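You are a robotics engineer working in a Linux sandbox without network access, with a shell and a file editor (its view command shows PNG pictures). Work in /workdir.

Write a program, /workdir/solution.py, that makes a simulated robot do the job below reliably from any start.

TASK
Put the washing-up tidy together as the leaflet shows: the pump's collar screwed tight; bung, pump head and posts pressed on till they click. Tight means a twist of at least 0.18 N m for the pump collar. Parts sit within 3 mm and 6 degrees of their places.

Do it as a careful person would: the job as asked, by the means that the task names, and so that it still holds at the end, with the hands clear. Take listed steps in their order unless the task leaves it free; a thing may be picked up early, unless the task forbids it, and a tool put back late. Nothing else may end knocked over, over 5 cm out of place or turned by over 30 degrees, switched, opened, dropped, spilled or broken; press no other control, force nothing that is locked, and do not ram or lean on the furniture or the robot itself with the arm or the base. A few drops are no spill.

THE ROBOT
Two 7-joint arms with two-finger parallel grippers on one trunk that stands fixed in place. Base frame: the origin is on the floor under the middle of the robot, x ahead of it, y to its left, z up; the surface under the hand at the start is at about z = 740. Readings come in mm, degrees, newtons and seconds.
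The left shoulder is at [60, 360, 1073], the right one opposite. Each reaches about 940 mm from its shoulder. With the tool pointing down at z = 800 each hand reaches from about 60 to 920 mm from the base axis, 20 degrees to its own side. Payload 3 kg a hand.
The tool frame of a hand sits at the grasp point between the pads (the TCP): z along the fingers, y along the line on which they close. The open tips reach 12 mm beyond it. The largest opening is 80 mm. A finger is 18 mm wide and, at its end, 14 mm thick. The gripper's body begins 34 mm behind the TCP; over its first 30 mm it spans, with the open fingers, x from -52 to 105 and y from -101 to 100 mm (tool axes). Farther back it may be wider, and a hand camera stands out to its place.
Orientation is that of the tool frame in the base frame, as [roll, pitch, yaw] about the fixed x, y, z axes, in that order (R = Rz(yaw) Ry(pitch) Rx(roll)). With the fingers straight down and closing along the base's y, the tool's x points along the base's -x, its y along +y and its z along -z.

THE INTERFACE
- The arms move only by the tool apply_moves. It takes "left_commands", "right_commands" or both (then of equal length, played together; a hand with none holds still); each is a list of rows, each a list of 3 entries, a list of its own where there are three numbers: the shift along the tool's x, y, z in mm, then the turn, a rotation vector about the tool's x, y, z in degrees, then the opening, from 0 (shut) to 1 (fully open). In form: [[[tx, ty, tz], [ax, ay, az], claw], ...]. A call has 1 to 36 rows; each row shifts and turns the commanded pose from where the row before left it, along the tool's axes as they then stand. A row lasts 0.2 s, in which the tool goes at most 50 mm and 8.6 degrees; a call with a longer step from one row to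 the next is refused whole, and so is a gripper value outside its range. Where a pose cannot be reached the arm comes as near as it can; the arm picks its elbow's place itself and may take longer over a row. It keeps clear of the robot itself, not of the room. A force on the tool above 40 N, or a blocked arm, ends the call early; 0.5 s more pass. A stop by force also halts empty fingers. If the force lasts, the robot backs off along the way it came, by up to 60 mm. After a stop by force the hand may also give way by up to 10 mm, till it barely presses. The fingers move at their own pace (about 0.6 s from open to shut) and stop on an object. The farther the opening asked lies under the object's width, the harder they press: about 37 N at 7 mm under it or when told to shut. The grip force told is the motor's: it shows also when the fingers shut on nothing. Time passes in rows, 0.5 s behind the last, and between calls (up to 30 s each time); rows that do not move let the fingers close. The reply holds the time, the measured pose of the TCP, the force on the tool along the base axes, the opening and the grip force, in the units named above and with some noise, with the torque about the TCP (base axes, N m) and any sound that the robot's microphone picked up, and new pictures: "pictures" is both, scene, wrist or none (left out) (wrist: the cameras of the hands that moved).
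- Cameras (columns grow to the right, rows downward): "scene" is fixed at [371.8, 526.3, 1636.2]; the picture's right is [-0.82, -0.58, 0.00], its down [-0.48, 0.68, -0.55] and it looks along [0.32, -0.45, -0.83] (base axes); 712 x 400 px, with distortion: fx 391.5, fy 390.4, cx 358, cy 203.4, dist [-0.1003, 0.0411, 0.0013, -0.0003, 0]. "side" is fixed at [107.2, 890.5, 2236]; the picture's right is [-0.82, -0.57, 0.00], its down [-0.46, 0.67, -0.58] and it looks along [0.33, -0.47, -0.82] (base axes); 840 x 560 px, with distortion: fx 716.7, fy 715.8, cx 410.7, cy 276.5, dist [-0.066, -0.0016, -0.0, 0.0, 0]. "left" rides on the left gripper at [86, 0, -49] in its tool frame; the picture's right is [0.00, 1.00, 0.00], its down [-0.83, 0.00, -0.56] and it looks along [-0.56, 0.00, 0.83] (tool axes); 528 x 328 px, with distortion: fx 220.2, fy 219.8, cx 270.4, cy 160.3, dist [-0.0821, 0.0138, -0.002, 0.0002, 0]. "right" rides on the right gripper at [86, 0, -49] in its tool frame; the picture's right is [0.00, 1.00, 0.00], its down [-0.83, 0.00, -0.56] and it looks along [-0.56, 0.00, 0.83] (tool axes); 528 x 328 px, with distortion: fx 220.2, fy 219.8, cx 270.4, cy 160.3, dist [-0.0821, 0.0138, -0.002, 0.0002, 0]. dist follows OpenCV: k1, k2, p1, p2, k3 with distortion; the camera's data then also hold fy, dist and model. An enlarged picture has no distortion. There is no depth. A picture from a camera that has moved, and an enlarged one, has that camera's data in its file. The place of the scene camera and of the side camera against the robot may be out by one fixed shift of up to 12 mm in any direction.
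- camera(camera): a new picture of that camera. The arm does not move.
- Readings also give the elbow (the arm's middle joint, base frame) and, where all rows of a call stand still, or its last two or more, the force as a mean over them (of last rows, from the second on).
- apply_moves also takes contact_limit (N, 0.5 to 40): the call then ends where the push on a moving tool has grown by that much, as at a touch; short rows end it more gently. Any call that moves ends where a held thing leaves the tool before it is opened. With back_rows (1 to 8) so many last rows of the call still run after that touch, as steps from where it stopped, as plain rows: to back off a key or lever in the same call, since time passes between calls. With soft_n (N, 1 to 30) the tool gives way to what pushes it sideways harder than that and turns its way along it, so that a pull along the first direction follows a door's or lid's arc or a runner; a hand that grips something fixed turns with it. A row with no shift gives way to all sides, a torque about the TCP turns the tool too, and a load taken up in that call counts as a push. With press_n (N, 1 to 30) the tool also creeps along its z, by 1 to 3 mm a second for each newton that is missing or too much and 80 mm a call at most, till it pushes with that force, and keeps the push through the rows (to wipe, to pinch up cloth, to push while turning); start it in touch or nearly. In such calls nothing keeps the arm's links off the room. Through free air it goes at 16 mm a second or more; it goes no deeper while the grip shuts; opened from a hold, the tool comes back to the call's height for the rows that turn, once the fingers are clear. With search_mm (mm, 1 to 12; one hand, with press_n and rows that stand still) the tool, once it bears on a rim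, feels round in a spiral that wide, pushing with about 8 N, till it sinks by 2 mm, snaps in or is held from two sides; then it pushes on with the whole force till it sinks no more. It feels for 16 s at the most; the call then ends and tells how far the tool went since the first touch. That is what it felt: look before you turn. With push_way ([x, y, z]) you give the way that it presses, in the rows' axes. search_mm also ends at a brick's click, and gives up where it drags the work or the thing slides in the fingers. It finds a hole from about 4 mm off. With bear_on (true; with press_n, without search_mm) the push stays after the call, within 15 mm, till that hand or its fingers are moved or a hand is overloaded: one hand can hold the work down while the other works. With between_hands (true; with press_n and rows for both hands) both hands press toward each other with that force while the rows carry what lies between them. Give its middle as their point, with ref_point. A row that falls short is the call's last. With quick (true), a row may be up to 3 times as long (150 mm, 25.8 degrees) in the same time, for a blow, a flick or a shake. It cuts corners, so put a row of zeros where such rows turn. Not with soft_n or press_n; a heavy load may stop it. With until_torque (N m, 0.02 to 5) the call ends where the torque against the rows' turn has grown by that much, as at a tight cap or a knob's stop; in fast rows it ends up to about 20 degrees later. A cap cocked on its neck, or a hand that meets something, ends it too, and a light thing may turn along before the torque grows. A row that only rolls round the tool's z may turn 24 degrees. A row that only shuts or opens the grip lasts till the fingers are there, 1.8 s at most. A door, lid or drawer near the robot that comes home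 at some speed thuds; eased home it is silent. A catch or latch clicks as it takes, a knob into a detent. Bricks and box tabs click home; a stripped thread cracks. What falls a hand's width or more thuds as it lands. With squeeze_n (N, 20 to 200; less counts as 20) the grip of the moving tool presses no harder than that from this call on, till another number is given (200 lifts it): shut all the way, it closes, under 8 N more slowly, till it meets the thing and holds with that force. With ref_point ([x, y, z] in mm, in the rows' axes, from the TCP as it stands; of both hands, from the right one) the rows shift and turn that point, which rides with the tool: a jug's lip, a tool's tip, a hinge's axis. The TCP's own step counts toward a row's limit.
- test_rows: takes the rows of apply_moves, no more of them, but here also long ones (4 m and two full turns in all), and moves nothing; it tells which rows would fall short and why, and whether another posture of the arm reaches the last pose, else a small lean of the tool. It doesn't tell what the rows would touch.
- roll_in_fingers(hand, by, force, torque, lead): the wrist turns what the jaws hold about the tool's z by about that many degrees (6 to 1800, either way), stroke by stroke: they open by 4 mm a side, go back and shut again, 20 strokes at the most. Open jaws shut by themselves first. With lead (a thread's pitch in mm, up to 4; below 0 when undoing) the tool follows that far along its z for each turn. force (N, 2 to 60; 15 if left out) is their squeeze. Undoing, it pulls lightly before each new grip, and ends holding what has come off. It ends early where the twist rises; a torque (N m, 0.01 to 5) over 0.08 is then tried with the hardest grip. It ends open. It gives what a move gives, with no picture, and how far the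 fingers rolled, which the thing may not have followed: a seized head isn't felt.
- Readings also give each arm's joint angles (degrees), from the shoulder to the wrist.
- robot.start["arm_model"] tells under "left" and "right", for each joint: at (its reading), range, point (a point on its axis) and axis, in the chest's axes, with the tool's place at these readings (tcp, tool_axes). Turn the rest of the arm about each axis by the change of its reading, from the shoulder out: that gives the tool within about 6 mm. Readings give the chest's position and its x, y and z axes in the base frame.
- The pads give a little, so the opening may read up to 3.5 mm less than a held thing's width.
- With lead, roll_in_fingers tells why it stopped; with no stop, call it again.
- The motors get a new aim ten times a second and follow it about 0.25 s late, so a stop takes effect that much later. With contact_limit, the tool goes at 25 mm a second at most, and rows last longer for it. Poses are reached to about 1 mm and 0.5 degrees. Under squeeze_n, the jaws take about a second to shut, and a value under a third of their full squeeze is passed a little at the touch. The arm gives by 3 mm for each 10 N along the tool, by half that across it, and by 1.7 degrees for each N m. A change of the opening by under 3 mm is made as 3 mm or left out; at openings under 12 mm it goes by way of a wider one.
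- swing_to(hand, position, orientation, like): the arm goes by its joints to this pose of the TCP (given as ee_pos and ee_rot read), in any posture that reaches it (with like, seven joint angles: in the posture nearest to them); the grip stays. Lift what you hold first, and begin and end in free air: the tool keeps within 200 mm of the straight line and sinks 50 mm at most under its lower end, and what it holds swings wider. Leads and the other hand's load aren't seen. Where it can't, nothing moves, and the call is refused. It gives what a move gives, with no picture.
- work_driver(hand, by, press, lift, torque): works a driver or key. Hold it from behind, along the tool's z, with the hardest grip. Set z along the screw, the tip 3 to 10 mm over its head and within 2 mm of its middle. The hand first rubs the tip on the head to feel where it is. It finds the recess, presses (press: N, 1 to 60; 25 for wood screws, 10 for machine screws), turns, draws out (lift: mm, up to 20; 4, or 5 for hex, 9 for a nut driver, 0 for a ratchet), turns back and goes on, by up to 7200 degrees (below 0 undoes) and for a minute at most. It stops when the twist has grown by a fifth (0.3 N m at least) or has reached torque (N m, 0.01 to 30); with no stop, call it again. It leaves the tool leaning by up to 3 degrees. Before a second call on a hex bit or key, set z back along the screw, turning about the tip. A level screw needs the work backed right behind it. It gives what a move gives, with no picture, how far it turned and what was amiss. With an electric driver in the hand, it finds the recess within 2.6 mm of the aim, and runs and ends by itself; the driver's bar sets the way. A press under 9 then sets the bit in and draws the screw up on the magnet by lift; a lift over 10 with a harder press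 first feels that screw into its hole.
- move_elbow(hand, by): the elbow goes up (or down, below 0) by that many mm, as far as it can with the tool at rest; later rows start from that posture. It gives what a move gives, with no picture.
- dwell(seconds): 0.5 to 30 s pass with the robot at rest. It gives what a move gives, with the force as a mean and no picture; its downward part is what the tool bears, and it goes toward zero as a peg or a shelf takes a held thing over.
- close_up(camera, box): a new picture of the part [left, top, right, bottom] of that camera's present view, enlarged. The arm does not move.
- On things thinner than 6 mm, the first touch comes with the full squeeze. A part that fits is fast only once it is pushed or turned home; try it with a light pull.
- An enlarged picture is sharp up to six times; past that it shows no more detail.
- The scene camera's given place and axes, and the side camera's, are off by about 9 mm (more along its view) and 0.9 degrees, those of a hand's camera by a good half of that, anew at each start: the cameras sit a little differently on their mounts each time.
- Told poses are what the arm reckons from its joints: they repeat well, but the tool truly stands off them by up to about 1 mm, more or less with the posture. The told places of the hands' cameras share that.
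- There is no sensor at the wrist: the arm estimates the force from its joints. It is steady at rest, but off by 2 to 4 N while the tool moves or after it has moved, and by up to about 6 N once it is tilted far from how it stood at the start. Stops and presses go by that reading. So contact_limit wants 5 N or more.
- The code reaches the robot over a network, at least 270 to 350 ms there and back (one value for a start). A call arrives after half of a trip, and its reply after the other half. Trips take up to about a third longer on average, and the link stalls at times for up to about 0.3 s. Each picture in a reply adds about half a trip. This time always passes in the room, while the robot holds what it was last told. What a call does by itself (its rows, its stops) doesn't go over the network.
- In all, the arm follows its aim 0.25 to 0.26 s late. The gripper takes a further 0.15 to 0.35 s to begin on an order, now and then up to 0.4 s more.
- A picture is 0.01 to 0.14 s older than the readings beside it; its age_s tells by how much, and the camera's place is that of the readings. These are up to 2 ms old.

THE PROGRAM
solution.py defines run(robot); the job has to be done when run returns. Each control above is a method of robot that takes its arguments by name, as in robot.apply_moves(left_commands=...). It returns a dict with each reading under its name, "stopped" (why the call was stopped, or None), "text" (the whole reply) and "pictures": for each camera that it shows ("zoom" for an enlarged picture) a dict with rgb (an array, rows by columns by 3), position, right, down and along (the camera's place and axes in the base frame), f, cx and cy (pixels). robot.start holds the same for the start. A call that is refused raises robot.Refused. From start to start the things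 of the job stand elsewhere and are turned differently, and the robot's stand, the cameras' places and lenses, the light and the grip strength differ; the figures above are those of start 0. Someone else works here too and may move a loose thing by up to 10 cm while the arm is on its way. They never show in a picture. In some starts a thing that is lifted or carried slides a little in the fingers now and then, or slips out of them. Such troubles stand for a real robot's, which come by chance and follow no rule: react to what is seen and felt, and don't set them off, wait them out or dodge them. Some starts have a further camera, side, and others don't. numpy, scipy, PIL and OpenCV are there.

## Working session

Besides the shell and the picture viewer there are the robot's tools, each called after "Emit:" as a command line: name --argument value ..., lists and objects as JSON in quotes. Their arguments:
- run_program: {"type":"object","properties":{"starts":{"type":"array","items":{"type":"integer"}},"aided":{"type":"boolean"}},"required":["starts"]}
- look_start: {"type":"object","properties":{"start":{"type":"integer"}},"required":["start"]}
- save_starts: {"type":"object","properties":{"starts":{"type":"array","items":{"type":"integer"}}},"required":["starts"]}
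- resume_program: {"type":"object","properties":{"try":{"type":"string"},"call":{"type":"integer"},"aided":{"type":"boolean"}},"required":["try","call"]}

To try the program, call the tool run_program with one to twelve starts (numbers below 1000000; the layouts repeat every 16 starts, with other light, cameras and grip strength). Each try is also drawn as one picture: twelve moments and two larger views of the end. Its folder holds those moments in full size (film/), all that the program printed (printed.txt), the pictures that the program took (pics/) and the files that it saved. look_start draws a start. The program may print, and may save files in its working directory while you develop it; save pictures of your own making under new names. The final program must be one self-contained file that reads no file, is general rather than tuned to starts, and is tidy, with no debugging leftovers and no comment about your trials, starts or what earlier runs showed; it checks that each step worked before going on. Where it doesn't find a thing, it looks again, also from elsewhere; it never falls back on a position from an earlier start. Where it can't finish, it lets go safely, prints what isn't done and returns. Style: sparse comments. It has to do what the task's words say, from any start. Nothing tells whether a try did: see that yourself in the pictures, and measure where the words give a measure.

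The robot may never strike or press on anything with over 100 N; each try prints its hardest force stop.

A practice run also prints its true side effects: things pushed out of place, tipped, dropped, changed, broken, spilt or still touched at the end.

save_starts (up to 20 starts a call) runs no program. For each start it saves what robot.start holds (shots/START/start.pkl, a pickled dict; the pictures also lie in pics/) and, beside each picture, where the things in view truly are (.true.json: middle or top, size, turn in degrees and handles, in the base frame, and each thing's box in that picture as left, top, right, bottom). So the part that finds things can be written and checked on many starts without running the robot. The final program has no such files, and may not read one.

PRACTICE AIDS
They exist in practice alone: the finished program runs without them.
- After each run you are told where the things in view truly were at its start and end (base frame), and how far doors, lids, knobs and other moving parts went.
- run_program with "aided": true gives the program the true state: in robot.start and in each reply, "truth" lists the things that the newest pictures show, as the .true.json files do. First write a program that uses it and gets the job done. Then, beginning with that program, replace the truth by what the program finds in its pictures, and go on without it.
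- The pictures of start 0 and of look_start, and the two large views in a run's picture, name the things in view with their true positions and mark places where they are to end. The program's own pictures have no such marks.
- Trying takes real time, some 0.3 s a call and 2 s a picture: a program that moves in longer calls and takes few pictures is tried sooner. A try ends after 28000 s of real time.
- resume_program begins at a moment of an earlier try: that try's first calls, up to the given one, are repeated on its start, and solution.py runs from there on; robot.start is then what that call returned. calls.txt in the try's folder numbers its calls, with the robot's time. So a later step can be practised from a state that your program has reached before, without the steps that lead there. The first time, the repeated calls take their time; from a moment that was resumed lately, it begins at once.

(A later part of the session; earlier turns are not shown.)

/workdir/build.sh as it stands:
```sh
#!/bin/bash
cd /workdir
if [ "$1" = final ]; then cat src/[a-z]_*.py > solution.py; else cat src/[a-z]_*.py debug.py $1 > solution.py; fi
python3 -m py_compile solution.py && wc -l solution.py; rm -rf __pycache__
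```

```bash
cd /workdir && ./build.sh drop.py && cat debug.py && cat l.sh s.sh r.sh
```

```text
2248 solution.py


# ---- development hooks
import pickle, time, traceback
np.set_printoptions(suppress=True, precision=1, linewidth=220)
LOG = open("log.txt", "w", buffering=1)
NM={'tidy base':'base','square soap flask':'flask','pump tube':'tube','sponge divider':'divider','brush holder':'cup','bamboo bar':'bar','pump collar':'collar','pump head':'head','drain bung':'bung','rail post':'post','pump insert':'pump tray','rail insert':'rail tray','tidy leaflet':'leaflet'}
D = dict(n=0, depth=0, truth=[], clock=0, views=0, job=None)
def log(*a): print("%4d %4.0f %s" % (D["n"], D["clock"], "  " * D["depth"]) + " ".join(str(x) for x in a), file=LOG)
def show(x):
    if isinstance(x, np.ndarray) and x.shape == (4, 4): return "<%.1f %.1f %.1f t%.1f y%.1f>" % (*x[:3, 3], min(angle(x[:3, 2], UP), angle(x[:3, 2], -UP)), heading(x[:, 0]))
    if isinstance(x, Thing): return x.kind.name + show(x.pose)
    if isinstance(x, (Arm, Kind, Seat)): return x.name
    if isinstance(x, Move): return "Move(%.1f %s w%.0f %s -> %s)" % (x.cost, x.arm.name, x.width, show(x.take), show(x.put))
    if isinstance(x, View): return "v%d" % x.n
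    if isinstance(x, (float, np.floating)): return "%.2f" % x
    if isinstance(x, (tuple, list)): return "(" + " ".join(show(y) for y in x[:4]) + ")"
    if isinstance(x, np.ndarray): return str(x) if x.size < 7 else "arr"
    return str(x) if isinstance(x, (int, str, bool, np.bool_, type(None))) else "."
def err(kind, T):
    m = apply(T, kind.shape.middle); c = [np.array(t["centre"]) - m for t in D["truth"] if NM.get(t["name"]) == kind.name]
    ts = [t for t in D["truth"] if NM.get(t["name"]) == kind.name]
    if not c: return ""
    k = int(np.argmin(np.linalg.norm(c, axis=1)))
    return "truth-est %s tilt %s dyaw %.1f" % (c[k], ts[k]["tilt"], wrap(ts[k]["yaw"] - heading(T[:, 0]), 360 / kind.fold))
class Spy:
    def __init__(s, robot): s.r, s.start, s.Refused = robot, robot.start, robot.Refused
    def __getattr__(s, name):
        def call(**kw):
            r = getattr(s.r, name)(**kw); D["n"] += 1; D["clock"] = r.get("clock", D["clock"])
            if r.get("truth"): D["truth"] = r["truth"]
            h = "left" if "left_commands" in kw or kw.get("hand") == "left" else "right"
            if name == "swing_to": log("swing", D.get("j" + h), r[h + "_joint angles"])
            if "left_elbow" in r:
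                for a in ("left", "right"): D["j" + a] = r[a + "_joint angles"]
            if name == "test_rows":
                if "every row" not in r["text"]: log("test_rows", r["text"][:300].replace("\n", " "))
            elif name == "apply_moves" and D.get("screw") and r[h + "_gripper_force"] > 5: log("twist", r[h + "_wrist_torque"][2], r[h + "_ee_rot"][2], r[h + "_force"])
            elif name != "close_up" and (r.get("stopped") or r.get("heard") or "contact_limit" in kw or name != "apply_moves"):
                log("~", name[:5], kw.get("contact_limit", ""), np.array(r[h + "_ee_pos"]), "F", r[h + "_force"], "T", r[h + "_wrist_torque"][2], "w", r[h + "_grip_width"], r.get("heard") or "", r.get("fingers rolled") or "", (r.get("stopped") or "")[:70])
            return r
        return call
def trace(cls, name, after=None, enter=True):
    f = getattr(cls, name)
    def g(self, *a, **k):
        t0 = time.process_time()
        if name in ("screw", "height"): D["screw"] = name == "screw"
        if enter: log(name, *[show(x) for x in a])
        D["depth"] += 1
        try: r = f(self, *a, **k)
        finally: D["depth"] -= 1
        dt = time.process_time() - t0
        if r is not None or after or not enter: log(name, "=", show(r), after(self, r, *a) if after else "", "[%.0fs]" % dt if dt > 2 else "")
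        return r
    setattr(cls, name, g)
def draw(view, items, tag):
    im = cv2.resize(view.rgb[:, :, ::-1], None, fx=1.5, fy=1.5, interpolation=cv2.INTER_CUBIC)
    for sh, T in items:
        _, uv, _ = view.outline(sh, T, [i for i in items if i[1] is not T], 700)
        for u in np.round((uv + .5) * 1.5 - .5).astype(int): im[u[1], u[0]] = (255, 0, 255)
    im = im[::-1, ::-1].copy(); cv2.putText(im, "v%d %s" % (view.n, tag), (3, 14), 0, .5, (0, 255, 255), 1)
    cv2.imwrite("v%03d.png" % view.n, im)
_vinit = View.__init__
def vinit(self, picture, lens, screens):
    _vinit(self, picture, lens, screens); D["views"] += 1; self.n = D["views"]; D["view"] = self
    job = D["job"]; arm = [a for a in job.arms if a.lens is lens][0]
    pickle.dump(dict(jpg=cv2.imencode(".png", self.rgb)[1], pic={k: v for k, v in picture.items() if k != "rgb"}, hand=arm.name, offset=lens.offset, wood=lens.wood, at=arm.at, width=arm.width,
                     load=arm.load and arm.load.kind.name, held=arm.held, things=[(t.kind.name, t.pose) for t in job.bench.things], truth=D["truth"]), VIEWS); VIEWS.flush()
VIEWS = open("views.pkl", "wb")
View.__init__ = vinit
def after_sight(job, r, view, thing, *a): draw(view, job.bench.solids(), "sight " + thing.kind.name); return show(thing) + " " + err(thing.kind, thing.pose)
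def after_inspect(job, r, arm, *a):
    draw(r, job.bench.solids(), "held")
    return "%s held %s m %.2f %s" % (show(arm.load), unstep(inv(D["held"]) @ arm.held), r.match(arm.load.kind.shape, arm.load.pose, job.bench.solids(arm.load))[0], err(arm.load.kind, arm.load.pose))
def after_height(job, r, index): thing = job.fitted[index]; draw(D["view"], job.bench.solids(), "height"); return show(thing) + " m %.2f " % D["view"].match(thing.kind.shape, thing.pose, job.bench.solids(thing))[0] + err(thing.kind, thing.pose)
def after_pick(job, r, thing, move): D["held"] = move.arm.held; return "w %.1f j %s" % (move.arm.width, np.round(move.arm.joints).astype(int))
def after_survey(job, r):
    return "\n" + "\n".join("            " + show(t) for t in job.bench.things) + "\n            " + " ".join(str(a.lens.offset) for a in job.arms)
trace(Job, "sight", after_sight, False); trace(Job, "inspect", after_inspect, False); trace(Job, "height", after_height, False); trace(Job, "pick", after_pick); trace(Job, "survey", after_survey)
for n in "fetch seek set_down insert press poke_home screw fit_part centre_base calibrate bring secure".split(): trace(Job, n)
trace(Job, "recalibrate", lambda job, r: " ".join(str(np.round(a.lens.offset, 2).tolist()) for a in job.arms) + err(job.base.kind, job.base.pose))
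trace(Planner, "fitting", None, False); trace(Bench, "search", lambda b, r, scan, kind, *a: kind.name, False)
_refit = Bench.refit
def refit(self, views, kind, T, reach, but=None, *a, **k):
    r = _refit(self, views, kind, T, reach, but, *a, **k)
    if not k: log("refit", kind.name, "%.2f/%.2f" % r[1:], "moved", unstep(inv(T) @ r[0]))
    return r
Bench.refit = refit
_tinit = Trouble.__init__
def tinit(self, text): Exception.__init__(self, text); log("TROUBLE", text)
Trouble.__init__ = tinit
def run(robot):
    D["job"] = job = Job(Spy(robot))
    try: job.run()
    except Exception: log(traceback.format_exc()); raise
    finally: log("cpu %.0f" % time.process_time())
#!/bin/bash
# l.sh RUN from to : compact log between call numbers
awk -v a=$2 -v b=$3 '$1+0>=a && $1+0<=b' /workdir/runs/$1*/log.txt | grep -v -e ' twist ' -e 'fetch = ' -e 'bring = ' ${X:+-e "$X"} | sed 's/  */ /g; s/stopped in row [0-9]* ([a-z]* hand): the force on the tool changed.*/TOUCH/; s/^ //' | cut -c1-${4:-170}
#!/bin/bash
# brief summary of a run's logs
for d in /workdir/runs/$1*; do echo "== $(basename $d): $(tail -1 $d/printed.txt)"; grep -e TROUBLE -e Traceback -e thud -e crack -e 'left the tool' -e 'limit' -e ' cpu ' -e 'test_rows' -e 'sight = False' -e 'height = None' -e '0 None' $d/log.txt | sed 's/  */ /g' | cut -c1-${2:-150} | head -${3:-14}; echo "swings $(grep -c ' swing \[' $d/log.txt) pokes $(grep -c '~ apply 11' $d/log.txt) picks $(grep -c 'pick =' $d/log.txt)"; done
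#!/bin/bash
ulimit -v 1800000
export OMP_NUM_THREADS=1 OPENBLAS_NUM_THREADS=1
exec timeout 500 python3 -u "$@"
```

Emit:
run_program --starts '[20,27,18]' --aided true

```text
start 20: the program ran to its end; ended at 1883 s after 882 calls; force stops 0; side effects: none; picture: runs/040_start20/film.png
truly, at the start (base frame, mm): tidy base middle [605.0, 200.0, 758.0], turned 52.0 degrees; square soap flask middle [891.0, 578.0, 788.0], turned 57.0 degrees; pump tube middle [721.0, 454.0, 809.0], turned -88.0 degrees; sponge divider middle [615.0, -104.0, 777.0], turned -90.0 degrees; sponge divider middle [616.0, -184.0, 777.0], turned -90.0 degrees; brush holder middle [705.0, -84.0, 784.0], turned -90.0 degrees; bamboo bar middle [560.0, -30.0, 755.0], turned -154.0 degrees; pump collar middle [612.0, 560.0, 754.0], turned -88.0 degrees; pump head middle [591.0, 494.0, 759.0], turned -88.0 degrees; drain bung middle [696.0, 495.0, 754.0], turned -1.0 degrees; rail post middle [726.0, -173.0, 827.0], turned -90.0 degrees; rail post middle [726.0, -228.0, 827.0], turned -90.0 degrees; rail insert middle [631.0, -144.0, 749.0], turned -90.0 degrees; red tape gun middle [454.0, 1019.0, 769.0], turned 10.0 degrees
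truly, at the end (base frame, mm): tidy base middle [532.0, 160.0, 758.0], turned -180.0 degrees; square soap flask middle [619.0, 172.0, 801.0], turned -89.0 degrees; pump tube middle [619.0, 172.0, 827.0], turned -131.0 degrees; sponge divider middle [508.0, 172.0, 785.0], turned -180.0 degrees; sponge divider middle [556.0, 172.0, 785.0], turned 1.0 degrees; brush holder middle [450.0, 331.0, 779.0], turned 115.0 degrees; bamboo bar middle [561.0, -39.0, 755.0], turned -165.0 degrees; pump collar middle [619.0, 172.0, 847.0], turned -146.0 degrees; pump head middle [619.0, 185.0, 887.0], turned -179.0 degrees; drain bung middle [532.0, 172.0, 767.0], turned -149.0 degrees; rail post middle [724.0, -173.0, 827.0], turned -90.0 degrees; rail post middle [725.0, -228.0, 827.0], turned -90.0 degrees; pump insert middle [643.0, 502.0, 785.0], turned -88.0 degrees
Trying again: the bung slipped out of the fingers
Trying again: the flask slipped out of the fingers
Trying again: the tube slipped out of the fingers
Trying again: the collar slipped out of the fingers
Trying again: the head slipped out of the fingers
Trying again: the head has to be taken another way
Trying again: the tube is not where it was
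Trying again: the left arm fell short of its aim
Trying again: the divider slipped out of the fingers
Trying again: the divider slipped out of the fingers
Trying again: the cup slipped out of the fingers
Trying again: the cup does not sit in the fingers as it should
Trying again: the cup has to be taken another way
Trying again: the cup has to be taken another way
Trying again: the cup has to be taken another way
Trying again: the cup has to be taken another way
Trying again: the cup was not where it had been seen
Trying again: the cup has to be taken another way
Trying again: the cup has to be taken another way
Trying again: the cup has to be taken another way
Trying again: the cup has to be taken another way
Trying again: the cup has to be taken another way
Trying again: the cup has to be taken another way
Not done: cup, post, post, bar.

start 27: the program ran to its end; ended at 2014 s after 985 calls; force stops 8, the hardest at 55 N; side effects: none; picture: runs/040_start27/film.png
truly, at the start (base frame, mm): tidy base middle [685.0, 154.0, 758.0], turned 147.0 degrees; square soap flask middle [887.0, 205.0, 788.0], turned -151.0 degrees; pump tube middle [825.0, 400.0, 809.0], turned -90.0 degrees; sponge divider middle [694.0, -162.0, 777.0], turned -79.0 degrees; sponge divider middle [709.0, -241.0, 777.0], turned -79.0 degrees; brush holder middle [676.0, -50.0, 779.0], turned 161.0 degrees; bamboo bar middle [621.0, -217.0, 758.0], turned -79.0 degrees; pump collar middle [707.0, 509.0, 754.0], turned -113.0 degrees; pump head middle [697.0, 445.0, 759.0], turned -90.0 degrees; drain bung middle [801.0, 446.0, 754.0], turned -90.0 degrees; rail post middle [815.0, -210.0, 827.0], turned -79.0 degrees; rail post middle [826.0, -264.0, 827.0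], turned -79.0 degrees; rail insert middle [716.0, -199.0, 749.0], turned -79.0 degrees; pump insert middle [750.0, 450.0, 785.0], turned -90.0 degrees
truly, at the end (base frame, mm): tidy base middle [649.0, 434.0, 758.0], turned 61.0 degrees; square soap flask middle [617.0, 351.0, 801.0], turned -119.0 degrees; pump tube middle [617.0, 351.0, 827.0], turned -39.0 degrees; sponge divider middle [647.0, 406.0, 785.0], turned -119.0 degrees; sponge divider middle [672.0, 450.0, 785.0], turned 61.0 degrees; brush holder middle [701.0, 505.0, 792.0], turned 110.0 degrees; bamboo bar middle [647.0, -317.0, 756.0], turned -48.0 degrees; pump collar middle [617.0, 351.0, 847.0], turned -106.0 degrees; pump head middle [629.0, 345.0, 887.0], turned 62.0 degrees; drain bung middle [659.0, 428.0, 767.0], turned -19.0 degrees; rail post middle [464.0, -312.0, 747.0], turned 31.0 degrees; rail post middle [637.0, -32.0, 751.0], turned -151.0 degrees

Trying again: the tube slipped out of the fingers
Trying again: the collar slipped out of the fingers
Trying again: the head slipped out of the fingers
Trying again: the hand missed the head
Trying again: the divider slipped out of the fingers
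Trying again: the divider slipped out of the fingers
Trying again: the cup was not where it had been seen
Trying again: the cup has to be taken another way
Trying again: the cup slipped out of the fingers
Trying again: the cup has to be taken another way
Trying again: the post slipped out of the fingers
Trying again: the post slipped out of the fingers
Trying again: the base is not where it was
Trying again: the base is not where it was
Trying again: the base is not where it was
Trying again: the left arm fell short of its aim
Trying again: the left arm was stopped: stopped in row 4 (left hand): the force on the tool passed its limit at 42 N (the readings are from after the stop); the commanded pose is now the measured one
Trying again: the left arm was stopped: stopped in row 2 (left hand): the force on the tool passed its limit at 52 N (the readings are from after the stop); the commanded pose is now the measured one
Trying again: the left arm was stopped: stopped in row 2 (left hand): the force on the tool passed its limit at 47 N (the readings are from after the stop); the commanded pose is now the measured one
Trying again: the left arm was stopped: stopped in row 2 (left hand): the force on the tool passed its limit at 43 N (the readings are from after the stop); the commanded pose is now the measured one
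Trying again: the left arm was stopped: stopped in row 2 (left hand): the force on the tool passed its limit at 45 N (the readings are from after the stop); the commanded pose is now the measured one
Trying again: the left arm fell short of its aim
Trying again: the left arm was stopped: stopped in row 4 (left hand): the force on the tool passed its limit at 45 N (the readings are from after the stop); the commanded pose is now the measured one
Trying again: the post slipped out of the fingers
Trying again: the left arm was stopped: stopped in row 10 (left hand): the force on the tool passed its limit at 40 N (the readings are from after the stop); the commanded pose is now the measured one
Trying again: the left arm was stopped: stopped in row 14 (left hand): the force on the tool passed its limit at 55 N (the readings are from after the stop); the commanded pose is now the measured one
Not done: post, bar.

start 18: the program ran to its end; ended at 1805 s after 860 calls; force stops 0; side effects: none; picture: runs/040_start18/film.png
truly, at the start (base frame, mm): tidy base middle [660.0, 104.0, 758.0], turned 144.0 degrees; square soap flask middle [665.0, 293.0, 788.0], turned -114.0 degrees; pump tube middle [725.0, 450.0, 809.0], turned -90.0 degrees; sponge divider middle [637.0, -155.0, 777.0], turned -98.0 degrees; sponge divider middle [627.0, -234.0, 777.0], turned -98.0 degrees; brush holder middle [729.0, -147.0, 784.0], turned -98.0 degrees; bamboo bar middle [551.0, -183.0, 758.0], turned -98.0 degrees; pump collar middle [684.0, 501.0, 754.0], turned 117.0 degrees; pump head middle [611.0, 483.0, 759.0], turned -95.0 degrees; drain bung middle [628.0, 454.0, 754.0], turned 19.0 degrees; rail post middle [737.0, -239.0, 827.0], turned -98.0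 degrees; rail post middle [730.0, -293.0, 827.0], turned -98.0 degrees; rail insert middle [647.0, -196.0, 749.0], turned -98.0 degrees; pump insert middle [650.0, 500.0, 785.0], turned -90.0 degrees
truly, at the end (base frame, mm): tidy base middle [547.0, 100.0, 758.0], turned 164.0 degrees; square soap flask middle [634.0, 88.0, 801.0], turned -107.0 degrees; pump tube middle [634.0, 88.0, 827.0], turned -128.0 degrees; sponge divider middle [526.0, 119.0, 785.0], turned 164.0 degrees; sponge divider middle [574.0, 106.0, 785.0], turned -16.0 degrees; brush holder middle [466.0, 137.0, 792.0], turned -14.0 degrees; bamboo bar middle [536.0, 59.0, 908.0], turned -16.0 degrees; pump collar middle [634.0, 88.0, 847.0], turned -158.0 degrees; pump head middle [637.0, 100.0, 887.0], turned 165.0 degrees; drain bung middle [550.0, 112.0, 767.0], turned 163.0 degrees; rail post middle [636.0, 31.0, 836.0], turned 29.0 degrees; rail post middle [434.0, 89.0, 836.0], turned -103.0 degrees; pump insert middle [650.0, 499.0, 785.0], turned -90.0 degrees
Trying again: the bung slipped out of the fingers
Trying again: the flask slipped out of the fingers
Trying again: the tube slipped out of the fingers
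Trying again: the collar slipped out of the fingers
Trying again: the head slipped out of the fingers
Trying again: the divider slipped out of the fingers
Trying again: the divider slipped out of the fingers
Trying again: the cup slipped out of the fingers
Trying again: the cup has to be taken another way
Trying again: the cup has to be taken another way
Trying again: the post slipped out of the fingers
Trying again: the post was not where it had been seen
Trying again: the post slipped out of the fingers
Trying again: the bar slipped out of the fingers
The tidy is assembled.
```

```bash
cd /workdir && grep -n TROUBLE runs/040_start20/log.txt | sed 's/  */ /g' | cut -c1-120; grep -n TROUBLE runs/040_start27/log.txt | sed 's/  */ /g' | cut -c1-120; cat src/d_find.py
```

```text
87: 156 286 TROUBLE the bung slipped out of the fingers
151: 228 428 TROUBLE the flask slipped out of the fingers
207: 295 565 TROUBLE the tube slipped out of the fingers
263: 360 692 TROUBLE the collar slipped out of the fingers
315: 446 925 TROUBLE the head slipped out of the fingers
324: 455 949 TROUBLE the head has to be taken another way
415: 556 1162 TROUBLE the tube is not where it was
431: 580 1214 TROUBLE the left arm fell short of its aim
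450: 597 1254 TROUBLE the divider slipped out of the fingers
506: 666 1391 TROUBLE the divider slipped out of the fingers
565: 740 1543 TROUBLE the cup slipped out of the fingers
587: 771 1611 TROUBLE the cup does not sit in the fingers as it should
618: 803 1682 TROUBLE the cup has to be taken another way
625: 806 1695 TROUBLE the cup has to be taken another way
632: 809 1702 TROUBLE the cup has to be taken another way
673: 853 1794 TROUBLE the cup has to be taken another way
684: 862 1818 TROUBLE the cup was not where it had been seen
691: 865 1833 TROUBLE the cup has to be taken another way
698: 868 1840 TROUBLE the cup has to be taken another way
705: 871 1852 TROUBLE the cup has to be taken another way
712: 874 1859 TROUBLE the cup has to be taken another way
719: 877 1872 TROUBLE the cup has to be taken another way
726: 880 1879 TROUBLE the cup has to be taken another way
86: 158 291 TROUBLE the bung slipped out of the fingers
152: 238 458 TROUBLE the flask slipped out of the fingers
191: 283 538 TROUBLE the tube slipped out of the fingers
230: 328 624 TROUBLE the collar slipped out of the fingers
281: 410 854 TROUBLE the head slipped out of the fingers
294: 435 905 TROUBLE the hand missed the head
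357: 504 1054 TROUBLE the divider slipped out of the fingers
415: 574 1197 TROUBLE the divider slipped out of the fingers
450: 620 1281 TROUBLE the cup was not where it had been seen
457: 623 1295 TROUBLE the cup has to be taken another way
471: 639 1327 TROUBLE the cup slipped out of the fingers
480: 650 1355 TROUBLE the cup has to be taken another way
518: 691 1437 TROUBLE the post slipped out of the fingers
560: 738 1526 TROUBLE the post slipped out of the fingers
579: 761 1577 TROUBLE the base is not where it was
615: 811 1682 TROUBLE the base is not where it was
649: 864 1784 TROUBLE the base is not where it was
680: 910 1844 TROUBLE the post cannot be put down as it is held
683: 912 1878 TROUBLE the left arm fell short of its aim
688: 912 1878 TROUBLE the post cannot be put down as it is held
694: 917 1887 TROUBLE the left arm was stopped: stopped in row 4 (left hand): the force on the tool passed its limit at 
699: 917 1887 TROUBLE the post cannot be put down as it is held
705: 922 1893 TROUBLE the left arm was stopped: stopped in row 2 (left hand): the force on the tool passed its limit at 
710: 922 1893 TROUBLE the post cannot be put down as it is held
716: 927 1898 TROUBLE the left arm was stopped: stopped in row 2 (left hand): the force on the tool passed its limit at 
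721: 927 1898 TROUBLE the post cannot be put down as it is held
727: 932 1905 TROUBLE the left arm was stopped: stopped in row 2 (left hand): the force on the tool passed its limit at 
732: 932 1905 TROUBLE the post cannot be put down as it is held
738: 937 1911 TROUBLE the left arm was stopped: stopped in row 2 (left hand): the force on the tool passed its limit at 
743: 937 1911 TROUBLE the post cannot be put down as it is held
749: 941 1919 TROUBLE the left arm fell short of its aim
754: 941 1919 TROUBLE the post cannot be put down as it is held
758: 943 1921 TROUBLE the left arm was stopped: stopped in row 4 (left hand): the force on the tool passed its limit at 
763: 943 1921 TROUBLE the post cannot be put down as it is held
767: 945 1923 TROUBLE the post slipped out of the fingers
775: 953 1940 TROUBLE the left arm was stopped: stopped in row 10 (left hand): the force on the tool passed its limit at
781: 957 1950 TROUBLE the left arm was stopped: stopped in row 14 (left hand): the force on the tool passed its limit at


# ---------------------------------------------------------------- finding things without a guess

def learn_wood(views):
    """Sets a camera's table tone to the commonest woody one on the table's plane."""
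    grid, tones = np.mgrid[380:860:6, -480:480:6, TABLE:TABLE + 1].reshape(3, -1).T, []
    for view in views:
        uv = view.project(grid)
        u, v = uv[view.inside(uv)].astype(int).T
        tones.append(tone(view.image[v, u]))
    tones = np.vstack(tones)
    wood = np.array([0.28, 0.44])
    for width in (2, 1.5, 1, 1, 1, 1):
        near = (np.abs(tones[:, :2] - wood) < width * np.array([0.05, 0.08])).all(1)
        wood = np.median(tones[near, :2], axis=0)
    views[0].lens.wood = np.float32([*wood, np.median(tones[near, 2])])


class Scan:
    """The evidence of several views, gathered in level layers over a patch of the table."""
    CELL, LAYER, BORDER = 3.0, 10.0, 85

    def __init__(self, views, low, high, clutter=()):
        self.views, self.low = views, np.array(low, float)
        self.size = ((np.array(high) - low) / self.CELL).astype(int)
        self.evidence = functools.lru_cache(5)(lambda cue: [view.evidence(cue, clutter) for view in views])
        self.layers = {}

    def layer(self, cue, level):
        if (cue, level) not in self.layers:
            self.layers[cue, level] = self.gather(cue, level)
        return self.layers[cue, level]

    def gather(self, cue, level):
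        total = 0
        for view, evidence in zip(self.views, self.evidence(cue)):
            lens = np.array([[view.f, 0, view.centre[0]], [0, view.f, view.centre[1]], [0, 0, 1]])
            plane = (inv(view.camera) @ shift(*self.low, TABLE + level * self.LAYER))[:3, [1, 0, 3]]
            total += cv2.warpPerspective(evidence, lens @ plane * [self.CELL, self.CELL, 1], self.size[::-1],
                                         flags=cv2.INTER_LINEAR | cv2.WARP_INVERSE_MAP)
        total = np.pad(total, self.BORDER)
        return total if cue == "seen" else total / np.maximum(self.layer("seen", level), 1.3)

    @staticmethod
    @functools.lru_cache(None)
    def template(kind, rest):
        """Sample points of a resting thing: on its edges, with their tangents, and in and around its body."""
        T, rng = kind.rests[rest], np.random.default_rng(0)
        eyes = apply(inv(T), [(0, 0, 900), (-400, 0, 700), (200, 350, 700), (200, -350, 700)])
        points, tangents = map(np.vstack, zip(*[kind.shape.edges(eye, 2.0) for eye in eyes]))
        some = rng.choice(len(points), 110)
        skin = kind.shape.skin(max(2, kind.shape.reach // 20))
        skin = skin[~kind.shape.hides(eyes[0], skin, 4)]
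        around = skin[rng.choice(len(skin), 3000)] + unit(rng.normal(size=(3000, 3)) * [1, 1, 0]) @ T[:3, :3] * 11
        around = around[kind.shape.distance(around) > 6][:40]
        return (apply(T, points[some]), tangents[some] @ T[:3, :3].T,
                apply(T, skin[rng.choice(len(skin), 40)]), apply(T, around))

    def score(self, kind, rest, yaw):
        points, tangents, body, around = self.template(kind, rest)
        twice, upright = 2 * (np.arctan2(tangents[:, 1], tangents[:, 0]) + np.radians(yaw)), abs(tangents[:, 2]) > 0.8
        total = np.zeros(self.size, np.float32)
        for cue, at, weights in (("cos", points, np.cos(twice) * ~upright), ("sin", points, np.sin(twice) * ~upright),
                                 ("upright", points, upright * 1.0), (kind.colour, body, np.full(len(body), kind.vivid)),
                                 (kind.colour, around, np.full(len(around), -kind.vivid))):
            cells = apply(turn("z", yaw), at + 3 * UP) / [self.CELL, self.CELL, self.LAYER]
            for (i, j, level), weight in zip(np.round(cells).astype(int) + [self.BORDER, self.BORDER, 0], weights):
                if abs(weight) > 0.15:
                    patch = self.layer(cue, level)[i:i + self.size[0], j:j + self.size[1]]
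                    cv2.scaleAdd(patch, weight / len(at), total, total)
        return total

    def guesses(self, kind, rests):
        """Likely poses of a kind of thing, the best first."""
        found, kept = [], []
        for rest in rests:
            for yaw in kind.yaws(rest):
                score = self.score(kind, rest, yaw)
                peaks = np.argwhere(score == cv2.dilate(score, np.ones((7, 7))))
                found += [(score[i, j], rest, yaw, self.low + self.CELL * np.array([i, j]))
                          for i, j in peaks[np.argsort(-score[tuple(peaks.T)])[:40]]]
        for _, rest, yaw, place in sorted(found, key=lambda guess: -guess[0]):
            if not any(rest == r and abs(wrap(yaw - y)) < 35 and np.linalg.norm(place - p) < 0.25 * kind.shape.reach
                       for r, y, p in kept):
                kept.append((rest, yaw, place))
                yield shift(*place, TABLE + 3) @ turn("z", yaw) @ kind.rests[rest]

    def places(self, cells):
        return self.low + self.CELL * (np.array(cells) - self.BORDER)

    def table(self):
        """The lines that bound the table, as rows of an outward normal and an offset."""
        wood = cv2.morphologyEx(np.uint8(self.layer("wood", 0) > 0.35), cv2.MORPH_OPEN, np.ones((9, 9)))
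        return ConvexHull(self.places(np.argwhere(wood))).equations

    def leaflet(self):
        """The leaflet faces the robot: a band of paper with bare table before it and at both its ends."""
        paper, wood = self.layer("white", 0), self.layer("wood", 0)
        ends = cv2.blur(wood, (12, 8))
        bare = np.roll(cv2.blur(wood, (136, 6)), 4, 0) + 0.4 * sum(np.roll(ends, (-4, s), (0, 1)) for s in (78, -78))
        score = np.roll(cv2.blur(paper, (136, 12)), -7, 0) * bare
        return shift(*self.places(np.unravel_index(score.argmax(), score.shape)) + [96, 0], TABLE) @ turn("z", -90)


def showing(views, shape, T, most=5):
    """The views that show most of a thing."""
    points = apply(T, shape.corners)[::1 + len(shape.corners) // 40]
    shown = []
    for view in views:
        uv = view.project(points)
        u, v = uv[view.inside(uv)].astype(int).T
        size = view.f / np.linalg.norm(points.mean(0) - view.camera[:3, 3])
        shown.append(view.unscreened[v, u].sum() / len(points) * size ** 0.5)
    return [views[i] for i in np.argsort(shown)[::-1][:most] if shown[i] > 0.25 * max(shown)]


def likeness(views, kind, T, others, riders=()):
    """The shares of a thing's edges, with those of what rides on it, and of its colour that the views bear out."""
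    whole = kind.shape.carrying(riders)
    matches = np.array([view.match(whole, T, others, 2 * (len(views) > 1)) for view in views]).reshape(-1, 2)
    others = [*others, *((shape, T @ local) for shape, local in riders)]
    skin, tints = apply(T, kind.shape.skin(max(2, kind.shape.reach // 8))), []
    for view in views:
        uv = view.project(skin)
        shown = np.flatnonzero(view.inside(uv))
        u, v = np.round(uv[shown[~view.hidden(skin[shown], others)]]).astype(int).T
        tints.extend(tinted(tone(view.image[v, u]) - view.lens.wood, kind.colour))
    return matches[:, 0] @ matches[:, 1] / (matches[:, 1].sum() + 5), sum(tints) / (len(tints) + 5)


class Thing:
    """A thing on the table, or one that is fitted and so moves with the base."""

    def __init__(self, kind, T):
        self.kind, self.local, self.base = kind, T, None
        self.fallen = self.confirmed = False

    @property
    def pose(self):
        return self.local if self.base is None else self.base.pose @ self.local

    @pose.setter
    def pose(self, T):
        self.local = T if self.base is None else inv(self.base.pose) @ T

    def attach(self, base):
        T, self.base = self.pose, base
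        self.pose = T

    @property
    def middle(self):
        return apply(self.pose, self.kind.shape.middle)


class Bench:
    """What is known to be on the table."""

    def __init__(self):
        self.things, self.sides = [], None

    @property
    def level(self):
        """The table's height; until the table has been surveyed, one that is over any part."""
        return TABLE + 175 * (self.sides is None)

    def named(self, *names):
        return [thing for thing in self.things if thing.kind.name in names]

    def solids(self, but=None):
        return [(thing.kind.shape, thing.pose) for thing in self.things
                if but is None or but not in (thing, thing.base)]

    def riders(self, base):
        return [(thing.kind.shape, thing.local) for thing in self.things if base and thing.base is base]

    def holders(self, kind):
        return [tray.pose @ T for tray in self.named(*HOLDERS) for T in HOLDERS[tray.kind.name].get(kind.name, [])]

    def clutter(self):
        """The leaflet and the rims and fixtures of the trays, whose edges can be taken for a part's."""
        return [apply(thing.pose, hull) for thing in self.named("leaflet", "pump tray", "rail tray", "base")
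                for hull in thing.kind.shape.hulls[thing.kind.name != "leaflet":]]

    def cloud(self, but=None):
        points = [apply(T, shape.skin(10 if shape is LEAFLET else 4)) for shape, T in self.solids(but)]
        points += [apply(leaflet.pose, WALL.skin(20)) for leaflet in self.named("leaflet")]
        points = np.vstack(points + [np.zeros((0, 3))])
        return points[points[:, 2] > TABLE + 3]

    def ground(self, points, inset=0.0, but=None):
        """The height of the table, a tray's floor or the base's floor under the points."""
        height = np.full(np.shape(points)[:-1], self.level)
        for thing in self.named("pump tray", "rail tray", "base"):
            half = thing.kind.shape.solids[0].half
            within = (np.abs(apply(inv(thing.pose), points)[..., :2]) < half[:2] - inset).all(-1)
            height = np.where(within & (thing is not but), np.maximum(height, TABLE + 2 * half[2]), height)
        return height

    def margin(self, points):
        """How far points lie inside the table's edges."""
        return -(points[..., :2] @ self.sides[:, :2].T + self.sides[:, 2]).max(-1)

    def vacant(self, kind, T, but):
        """Whether a thing could be there: on the table, not on the leaflet, and not where another part stands."""
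        skin, middle = apply(T, kind.shape.skin(max(4, kind.shape.reach // 8))), apply(T, kind.shape.middle)
        if self.sides is not None and self.margin(middle) < 5:
            return False
        for thing in self.things:
            if thing.kind.name == "leaflet":
                x, y, _ = apply(inv(thing.pose), middle)
                if y > 98 or (abs(x) < 215 and y > -115):
                    return False
            elif (thing is not but and thing.kind not in TRAYS and kind not in TRAYS
                  and np.linalg.norm(thing.middle - middle) < thing.kind.shape.reach + kind.shape.reach
                  and (thing.kind.shape.distance(apply(inv(thing.pose), skin)) < 2).mean() > 0.45):
                return False
        return True

    def refit(self, views, kind, T, reach, but=None, settle=0):
        """Fits a thing about a guess; returns the pose and the shares of edges and colour that are borne out.

        With settle, its height is unknown at first, a lying thing may lean by that many degrees, and it is then
        put on what lies under it."""
        others, riders, upright = self.solids(but), self.riders(but), abs(T[2, 2]) > 0.9
        shape, slab = kind.shape.carrying(riders), kind in TRAYS or kind.name == "base"
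        rise, lean = (2 if slab and len(views) == 1 else 0.3, 0.2) if kind.at_rest(T) else (2, 6)
        if settle:
            rise, lean = 7, lean if slab or (upright and kind.name != "bar" and len(views) > 1) else settle
        yaw = 0.1 if kind.fold == ROUND and upright else min(20, 60 * reach / kind.shape.reach)
        start, doubt = T, [reach, reach, rise, lean, lean, yaw]
        T = fit(views, shape, start, doubt, others)
        if shape in (CUP, COLLAR) and len(views) == 1 and but and but.base is None:
            T = views[0].likelier(shape, T, fit(views, shape, upended(shape, start), doubt, others), others)
        corners = apply(T, kind.shape.corners)
        above = (corners[:, 2] - (TABLE if slab else self.ground(corners, 4))).min()
        holding = [H for H in self.holders(kind) if gap(H, T)[0] < 12 and T[2, 2] > 0.98]
        above = T[2, 3] - holding[0][2, 3] if holding else above
        if settle and (above < 2.5 or slab or holding):
            T = shift(z=-above) @ T
            T = polish(views, shape, T, shift(*apply(T, shape.middle)), T, np.array([2, 2, 0.01, 0.01, 0.01, 2]), others)
        shares = likeness(views, kind, T, others, riders)
        if slab:
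            T = flat(T)
        elif kind.fold == ROUND and not upright:
            T = T @ turn("z", heading(T[:3, :3].T @ np.cross(UP, T[:3, 2])))
        return T, *shares

    def search(self, scan, kind, rests, but=None):
        """The worth and the pose of the guess that the scan's views bear out best; the pose may be None."""
        def tried(T, reach, lean):
            T, edges, colour = self.refit(showing(scan.views, kind.shape, T), kind, T, reach, but, settle=lean)
            return (edges + 0.5 * min(colour, 0.6)) * (colour > 0.25 and self.vacant(kind, T, but)), edges, T

        slab = kind in TRAYS or kind.name == "base"
        guesses = (T if slab else shift(z=self.ground(apply(T, kind.shape.middle)) - TABLE - 3) @ T
                   for T in scan.guesses(kind, rests))
        guesses = itertools.chain(self.holders(kind) if 0 in rests else [], guesses)
        guesses = (T for T in guesses if self.vacant(kind, T, but) and showing(scan.views, kind.shape, T))
        found = [tried(T, 10, 5) for T in itertools.islice(guesses, kind.guesses * len(rests))]
        for reach, lean in [(10, 20)] * any(rests) + [(6, 5)]:
            found += [tried(T, reach, lean) for _, _, T in sorted(found, key=lambda one: -one[0])[:3]]
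        least = 0.3 if kind in TRAYS or self.sides is None else 0.48
        return max([(worth, T) for worth, edges, T in found if worth and edges > least],
                   key=lambda one: one[0], default=(0, None))
```

```bash
cd /workdir && X='~ apply' ./l.sh 040_start20 735 884 200 | head -130
```

```text
738 1540 pick = None w 50.4 j [34 54 0 74 1 42 -3] 
738 1540 insert left cup
738 1540 bring left (<442.9 171.7 753.0 t0.0 y-179.8>) 35
740 1543 DROPPED cup <569.7 47.1 876.0 t6.7 y92.9>
740 1543 TROUBLE the cup slipped out of the fingers
740 1543 seek cup<569.5 50.7 814.1 t3.4 y-42.3>
746 1552 search = (1.24 <605.8 90.2 766.9 t89.4 y2.7>) cup [3s]
746 1552 fit_part 7
746 1552 fetch cup
746 1552 fitting = (Move(23.0 left w67 <605.2 34.0 778.2 t38.1 y129.1> -> <442.9 171.7 753.0 t0.0 y-164.8>) True) [12s]
746 1552 pick cup<605.8 90.2 766.9 t89.4 y2.7> Move(23.0 left w67 <605.2 34.0 778.2 t38.1 y129.1> -> <442.9 171.7 753.0 t0.0 y-164.8>)
749 1572 refit cup 0.92/0.91 moved [ 0.1 -0.1 -0. -0. -0.1 0. ]
749 1572 sight = True cup<605.9 90.3 766.8 t89.4 y2.6> truth-est [ 0.3 0.5 -0.4] tilt 90 dyaw 0.4 
758 1588 pick = None w 51.5 j [ 32 54 9 75 -31 84 -5] 
758 1588 insert left cup
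758 1588 bring left (<442.9 171.7 753.0 t0.0 y-179.8>) 35
762 1599 inspect = v130 cup<442.7 171.9 788.4 t0.2 y-165.0> held [ 0. 0. 0. -0. 0. -0.] m 0.17 truth-est [5.3 1.2 2.8] tilt 160 dyaw -5.0 
762 1599 refit base 0.77/0.53 moved [-1. -0.5 0. 0. 0. -0.1]
762 1599 sight = True base<531.9 160.5 740.0 t0.0 y-179.9> truth-est [ 0.1 -0.5 -0.5] tilt 0 dyaw -0.1 
771 1611 inspect = v131 cup<444.6 172.4 766.8 t0.2 y-164.9> held [ 0. 0. 0. -0. -0. -0.] m 0.13 truth-est [5.5 1.7 3.3] tilt 158 dyaw -5.1 
771 1611 TROUBLE the cup does not sit in the fingers as it should
771 1611 fit_part 7
771 1611 fetch cup
771 1611 set_down left (<450.0 330.0 740.0 t0.0 y0.0> <450.0 368.9 766.0 t90.0 y0.0> <430.6 363.6 766.0 t90.0 y30.0> <416.4 349.4 766.0 t90.0 y60.0>)
771 1611 bring left (<450.0 330.0 740.0 t0.0 y0.0> <450.0 368.9 766.0 t90.0 y0.0> <430.6 363.6 766.0 t90.0 y30.0> <416.4 349.4 766.0 t90.0 y60.0>) 32
775 1626 inspect = v132 cup<411.3 330.2 797.9 t89.9 y90.0> held [ 0. 0. 0. 0. -0. -0.] m 0.12 truth-est [ 3.9 -6.1 -0.9] tilt 91 dyaw 5.0 
780 1635 refit cup 0.90/0.80 moved [-23.6 -0.1 7.4 -0. 21.9 0.1]
780 1635 sight = True cup<418.9 306.6 766.0 t89.9 y111.9> truth-est [ 0. 0.9 -0. ] tilt 90 dyaw 0.1 
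780 1635 fitting = (Move(15.1 left w52 <476.4 329.7 766.1 t44.9 y-158.1> -> <450.0 330.0 740.0 t0.0 y-15.0>) False) [5s]
780 1635 pick cup<418.9 306.6 766.0 t89.9 y111.9> Move(15.1 left w52 <476.4 329.7 766.1 t44.9 y-158.1> -> <450.0 330.0 740.0 t0.0 y-15.0>)
783 1642 refit cup 0.88/0.79 moved [-0.2 0.1 0.1 0. 0.1 0. ]
783 1642 sight = True cup<419.1 306.5 766.1 t89.9 y111.9> truth-est [-0.1 1. -0.1] tilt 90 dyaw 0.1 
792 1658 pick = None w 51.2 j [ -5 32 4 121 13 71 11] 
792 1658 set_down left (<450.0 330.0 740.0 t0.0 y-15.0>)
792 1658 bring left (<450.0 330.0 740.0 t0.0 y-15.0>) 32
795 1666 inspect = v135 cup<450.4 329.5 771.2 t0.1 y-15.0> held [-0.4 -0.4 -0.5 -0. 0.1 -0. ] m 0.87 truth-est [0.6 0.5 0.9] tilt 180 dyaw 2.0 
800 1674 refit cup 0.87/0.91 moved [ 0.3 -0.5 0.1 -0. -0. 0. ]
800 1674 sight = True cup<450.6 329.8 740.1 t0.1 y-15.0> truth-est [-0.5 0.3 0. ] tilt 180 dyaw 2.0 
800 1674 fit_part = False [7s]
800 1674 fit_part 7
800 1674 fetch cup
800 1674 fitting = (Move(0.8 left w52 <450.5 329.7 802.1 t9.9 y-180.0> -> <443.9 172.4 753.0 t0.0 y-29.9>) True) 
800 1674 pick cup<450.6 329.8 740.1 t0.1 y-15.0> Move(0.8 left w52 <450.5 329.7 802.1 t9.9 y-180.0> -> <443.9 172.4 753.0 t0.0 y-29.9>)
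803 1682 refit cup 0.85/0.70 moved [ -0.1 -0.8 77.7 -180. -0. -0. ]
803 1682 sight = True cup<450.2 328.9 817.8 t0.1 y-15.0> truth-est [-0.3 1. 0. ] tilt 180 dyaw 2.0 
803 1682 TROUBLE the cup has to be taken another way
803 1682 fit_part 7
803 1682 fetch cup
803 1682 fitting = (Move(15.0 left w52 <450.2 328.9 804.8 t44.9 y74.9> -> <450.0 368.9 766.0 t90.0 y180.0>) False) [7s]
803 1682 pick cup<450.2 328.9 817.8 t0.1 y-15.0> Move(15.0 left w52 <450.2 328.9 804.8 t44.9 y74.9> -> <450.0 368.9 766.0 t90.0 y180.0>)
806 1695 refit cup 0.89/0.90 moved [ 0. -0.5 77.7 180. -0. -0. ]
806 1695 sight = True cup<450.5 329.6 740.2 t0.1 y-15.0> truth-est [-0.4 0.5 -0. ] tilt 180 dyaw 2.0 
806 1695 TROUBLE the cup has to be taken another way
806 1695 fit_part 7
806 1695 fetch cup
806 1695 fitting = (Move(0.8 left w52 <450.4 329.5 802.2 t9.9 y-180.0> -> <443.9 172.4 753.0 t0.0 y-29.9>) True) 
806 1695 pick cup<450.5 329.6 740.2 t0.1 y-15.0> Move(0.8 left w52 <450.4 329.5 802.2 t9.9 y-180.0> -> <443.9 172.4 753.0 t0.0 y-29.9>)
809 1702 refit cup 0.81/0.66 moved [ 0.1 -0.4 77.7 -180. -0. -0. ]
809 1702 sight = True cup<450.4 329.0 817.8 t0.1 y-15.0> truth-est [-0.5 0.9 0. ] tilt 180 dyaw 2.0 
809 1702 TROUBLE the cup has to be taken another way
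809 1702 fit_part 7
809 1702 fetch cup
809 1702 fitting = (Move(15.0 left w52 <450.4 329.0 804.8 t44.9 y74.9> -> <450.0 368.9 766.0 t90.0 y180.0>) False) [6s]
809 1702 pick cup<450.4 329.0 817.8 t0.1 y-15.0> Move(15.0 left w52 <450.4 329.0 804.8 t44.9 y74.9> -> <450.0 368.9 766.0 t90.0 y180.0>)
812 1715 refit cup 0.75/0.86 moved [ 0.2 0. -0.1 -0. 0. -0. ]
812 1715 sight = True cup<450.6 328.9 817.9 t0.1 y-15.0> truth-est [-0.7 1. -0.1] tilt 180 dyaw 2.0 
821 1730 pick = None w 51.2 j [ -36 17 26 144 44 51 -151] 
821 1730 set_down left (<450.0 368.9 766.0 t90.0 y180.0>)
821 1730 bring left (<450.0 368.9 766.0 t90.0 y180.0>) 32
825 1740 inspect = v141 cup<450.9 368.3 797.7 t89.9 y179.8> held [-0.1 0.1 0.5 0. -0.1 -0. ] m 0.88 truth-est [-0.8 0.6 0.4] tilt 90 dyaw -0.8 
830 1749 refit cup 0.91/0.90 moved [ -3.1 -0. 77.5 180. -0.4 -0.6]
830 1749 sight = True cup<454.0 290.9 766.1 t90.0 y179.6> truth-est [-0.3 0.2 -0.1] tilt 90 dyaw 0.4 
830 1749 fit_part = False [7s]
830 1749 fit_part 7
830 1749 fetch cup
830 1749 fitting = (Move(16.4 left w52 <454.5 352.9 766.1 t45.0 y-90.4> -> <450.0 330.0 740.0 t0.0 y-15.0>) False) [3s]
830 1749 pick cup<454.0 290.9 766.1 t90.0 y179.6> Move(16.4 left w52 <454.5 352.9 766.1 t45.0 y-90.4> -> <450.0 330.0 740.0 t0.0 y-15.0>)
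833 1754 refit cup 0.90/0.91 moved [-0.1 0. 0.4 -0. 0.1 -0. ]
833 1754 sight = True cup<454.1 291.3 766.1 t90.0 y179.6> truth-est [-0.4 -0.1 -0.1] tilt 90 dyaw 0.4 
842 1770 pick = None w 51.5 j [-22 21 10 144 61 48 21] 
842 1770 set_down left (<450.0 330.0 740.0 t0.0 y-15.0>)
842 1770 bring left (<450.0 330.0 740.0 t0.0 y-15.0>) 32
845 1778 inspect = v144 cup<448.6 328.9 771.4 t0.3 y-14.8> held [-0.8 -1.1 -0.8 -0.1 0.3 -0. ] m 0.87 truth-est [ 0.2 0.2 -0.2] tilt 180 dyaw -5.2 
850 1787 refit cup 0.86/0.91 moved [-0. 0.2 -0. -0. -0. -0. ]
850 1787 sight = True cup<450.2 330.6 740.0 t0.1 y-14.8> truth-est [-0.1 0.5 0.1] tilt 180 dyaw -5.2 
850 1787 fit_part = False [4s]
850 1787 fit_part 7
850 1787 fetch cup
850 1787 fitting = (Move(0.8 left w52 <450.1 330.5 802.1 t9.9 y-179.8> -> <443.9 172.4 753.0 t0.0 y-29.9>) True) 
850 1787 pick cup<450.2 330.6 740.0 t0.1 y-14.8> Move(0.8 left w52 <450.1 330.5 802.1 t9.9 y-179.8> -> <443.9 172.4 753.0 t0.0 y-29.9>)
853 1794 refit cup 0.83/0.65 moved [ -0.2 -0.2 77.7 180. -0. 0. ]
853 1794 sight = True cup<449.9 330.4 817.7 t0.1 y-14.8> truth-est [0.1 0.6 0.2] tilt 180 dyaw -5.2 
853 1794 TROUBLE the cup has to be taken another way
853 1794 fit_part 7
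853 1794 fetch cup
853 1794 fitting = (Move(15.0 left w52 <449.9 330.4 804.7 t44.8 y75.1> -> <450.0 368.9 766.0 t90.0 y180.0>) False) [7s]
853 1794 pick cup<449.9 330.4 817.7 t0.1 y-14.8> Move(15.0 left w52 <449.9 330.4 804.7 t44.8 y75.1> -> <450.0 368.9 766.0 t90.0 y180.0>)
856 1807 refit cup 0.39/0.85 moved [-0.1 -0.3 -0.2 -0. 0. 0. ]
856 1807 refit cup 0.12/0.56 moved [ 0.3 -2.4 -3.7 0.4 -0.2 4.7]
856 1807 refit cup 0.10/0.56 moved [ 0.1 -2.1 -3.7 0.5 -0.2 4.4]
856 1807 sight = False cup<449.9 330.4 817.7 t0.1 y-14.8> truth-est [0.1 0.6 0.2] tilt 180 dyaw -5.2 
856 1807 seek cup<449.9 330.4 817.7 t0.1 y-14.8>
862 1818 search = (1.21 <450.1 329.7 817.7 t0.0 y7.5>) cup [2s]
862 1818 TROUBLE the cup was not where it had been seen
862 1818 fit_part 7
862 1818 fetch cup
862 1818 fitting = (Move(15.0 left w52 <450.1 329.7 804.7 t45.0 y67.5> -> <450.0 368.9 766.0 t90.0 y-180.0>) False) [6s]
862 1818 pick cup<450.1 329.7 817.7 t0.0 y7.5> Move(15.0 left w52 <450.1 329.7 804.7 t45.0 y67.5> -> <450.0 368.9 766.0 t90.0 y-180.0>)
865 1833 refit cup 0.77/0.87 moved [ 0.5 -1. 77.7 180. 0. -0. ]
865 1833 sight = True cup<450.5 330.7 740.1 t0.1 y7.5> truth-est [-0.5 0.3 0.1] tilt 180 dyaw 2.5 
865 1833 TROUBLE the cup has to be taken another way
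865 1833 fit_part 7
865 1833 fetch cup
865 1833 fitting = (Move(0.8 left w52 <450.5 330.8 802.1 t10.0 y172.5> -> <443.9 172.4 753.0 t0.0 y0.1>) True) 
865 1833 pick cup<450.5 330.7 740.1 t0.1 y7.5> Move(0.8 left w52 <450.5 330.8 802.1 t10.0 y172.5> -> <443.9 172.4 753.0 t0.0 y0.1>)
868 1840 refit cup 0.82/0.73 moved [ -0.3 -0.2 77.7 -180. 0. -0. ]
868 1840 sight = True cup<450.2 330.5 817.7 t0.1 y7.5> truth-est [-0.2 0.5 0.1] tilt 180 dyaw 2.5 
868 1840 TROUBLE the cup has to be taken another way
868 1840 fit_part 7
868 1840 fetch cup
868 1840 fitting = (Move(15.0 left w52 <450.2 330.5 804.7 t45.0 y67.4> -> <450.0 368.9 766.0 t90.0 y-180.0>) False) [5s]
868 1840 pick cup<450.2 330.5 817.7 t0.1 y7.5> Move(15.0 left w52 <450.2 330.5 804.7 t45.0 y67.4> -> <450.0 368.9 766.0 t90.0 y-180.0>)
871 1852 refit cup 0.80/0.87 moved [ 0.4 -0.4 77.7 180. 0. -0. ]
871 1852 sight = True cup<450.6 330.9 740.1 t0.1 y7.5> truth-est [-0.5 0.1 0.1] tilt 180 dyaw 2.5 
871 1852 TROUBLE the cup has to be taken another way
871 1852 fit_part 7
871 1852 fetch cup
871 1852 fitting = (Move(0.8 left w52 <450.5 331.0 802.1 t9.9 y172.5> -> <443.9 172.4 753.0 t0.0 y0.1>) True) 
871 1852 pick cup<450.6 330.9 740.1 t0.1 y7.5> Move(0.8 left w52 <450.5 331.0 802.1 t9.9 y172.5> -> <443.9 172.4 753.0 t0.0 y0.1>)
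874 1859 refit cup 0.84/0.71 moved [ -0.2 -0.4 77.7 -180. 0. -0. ]
```

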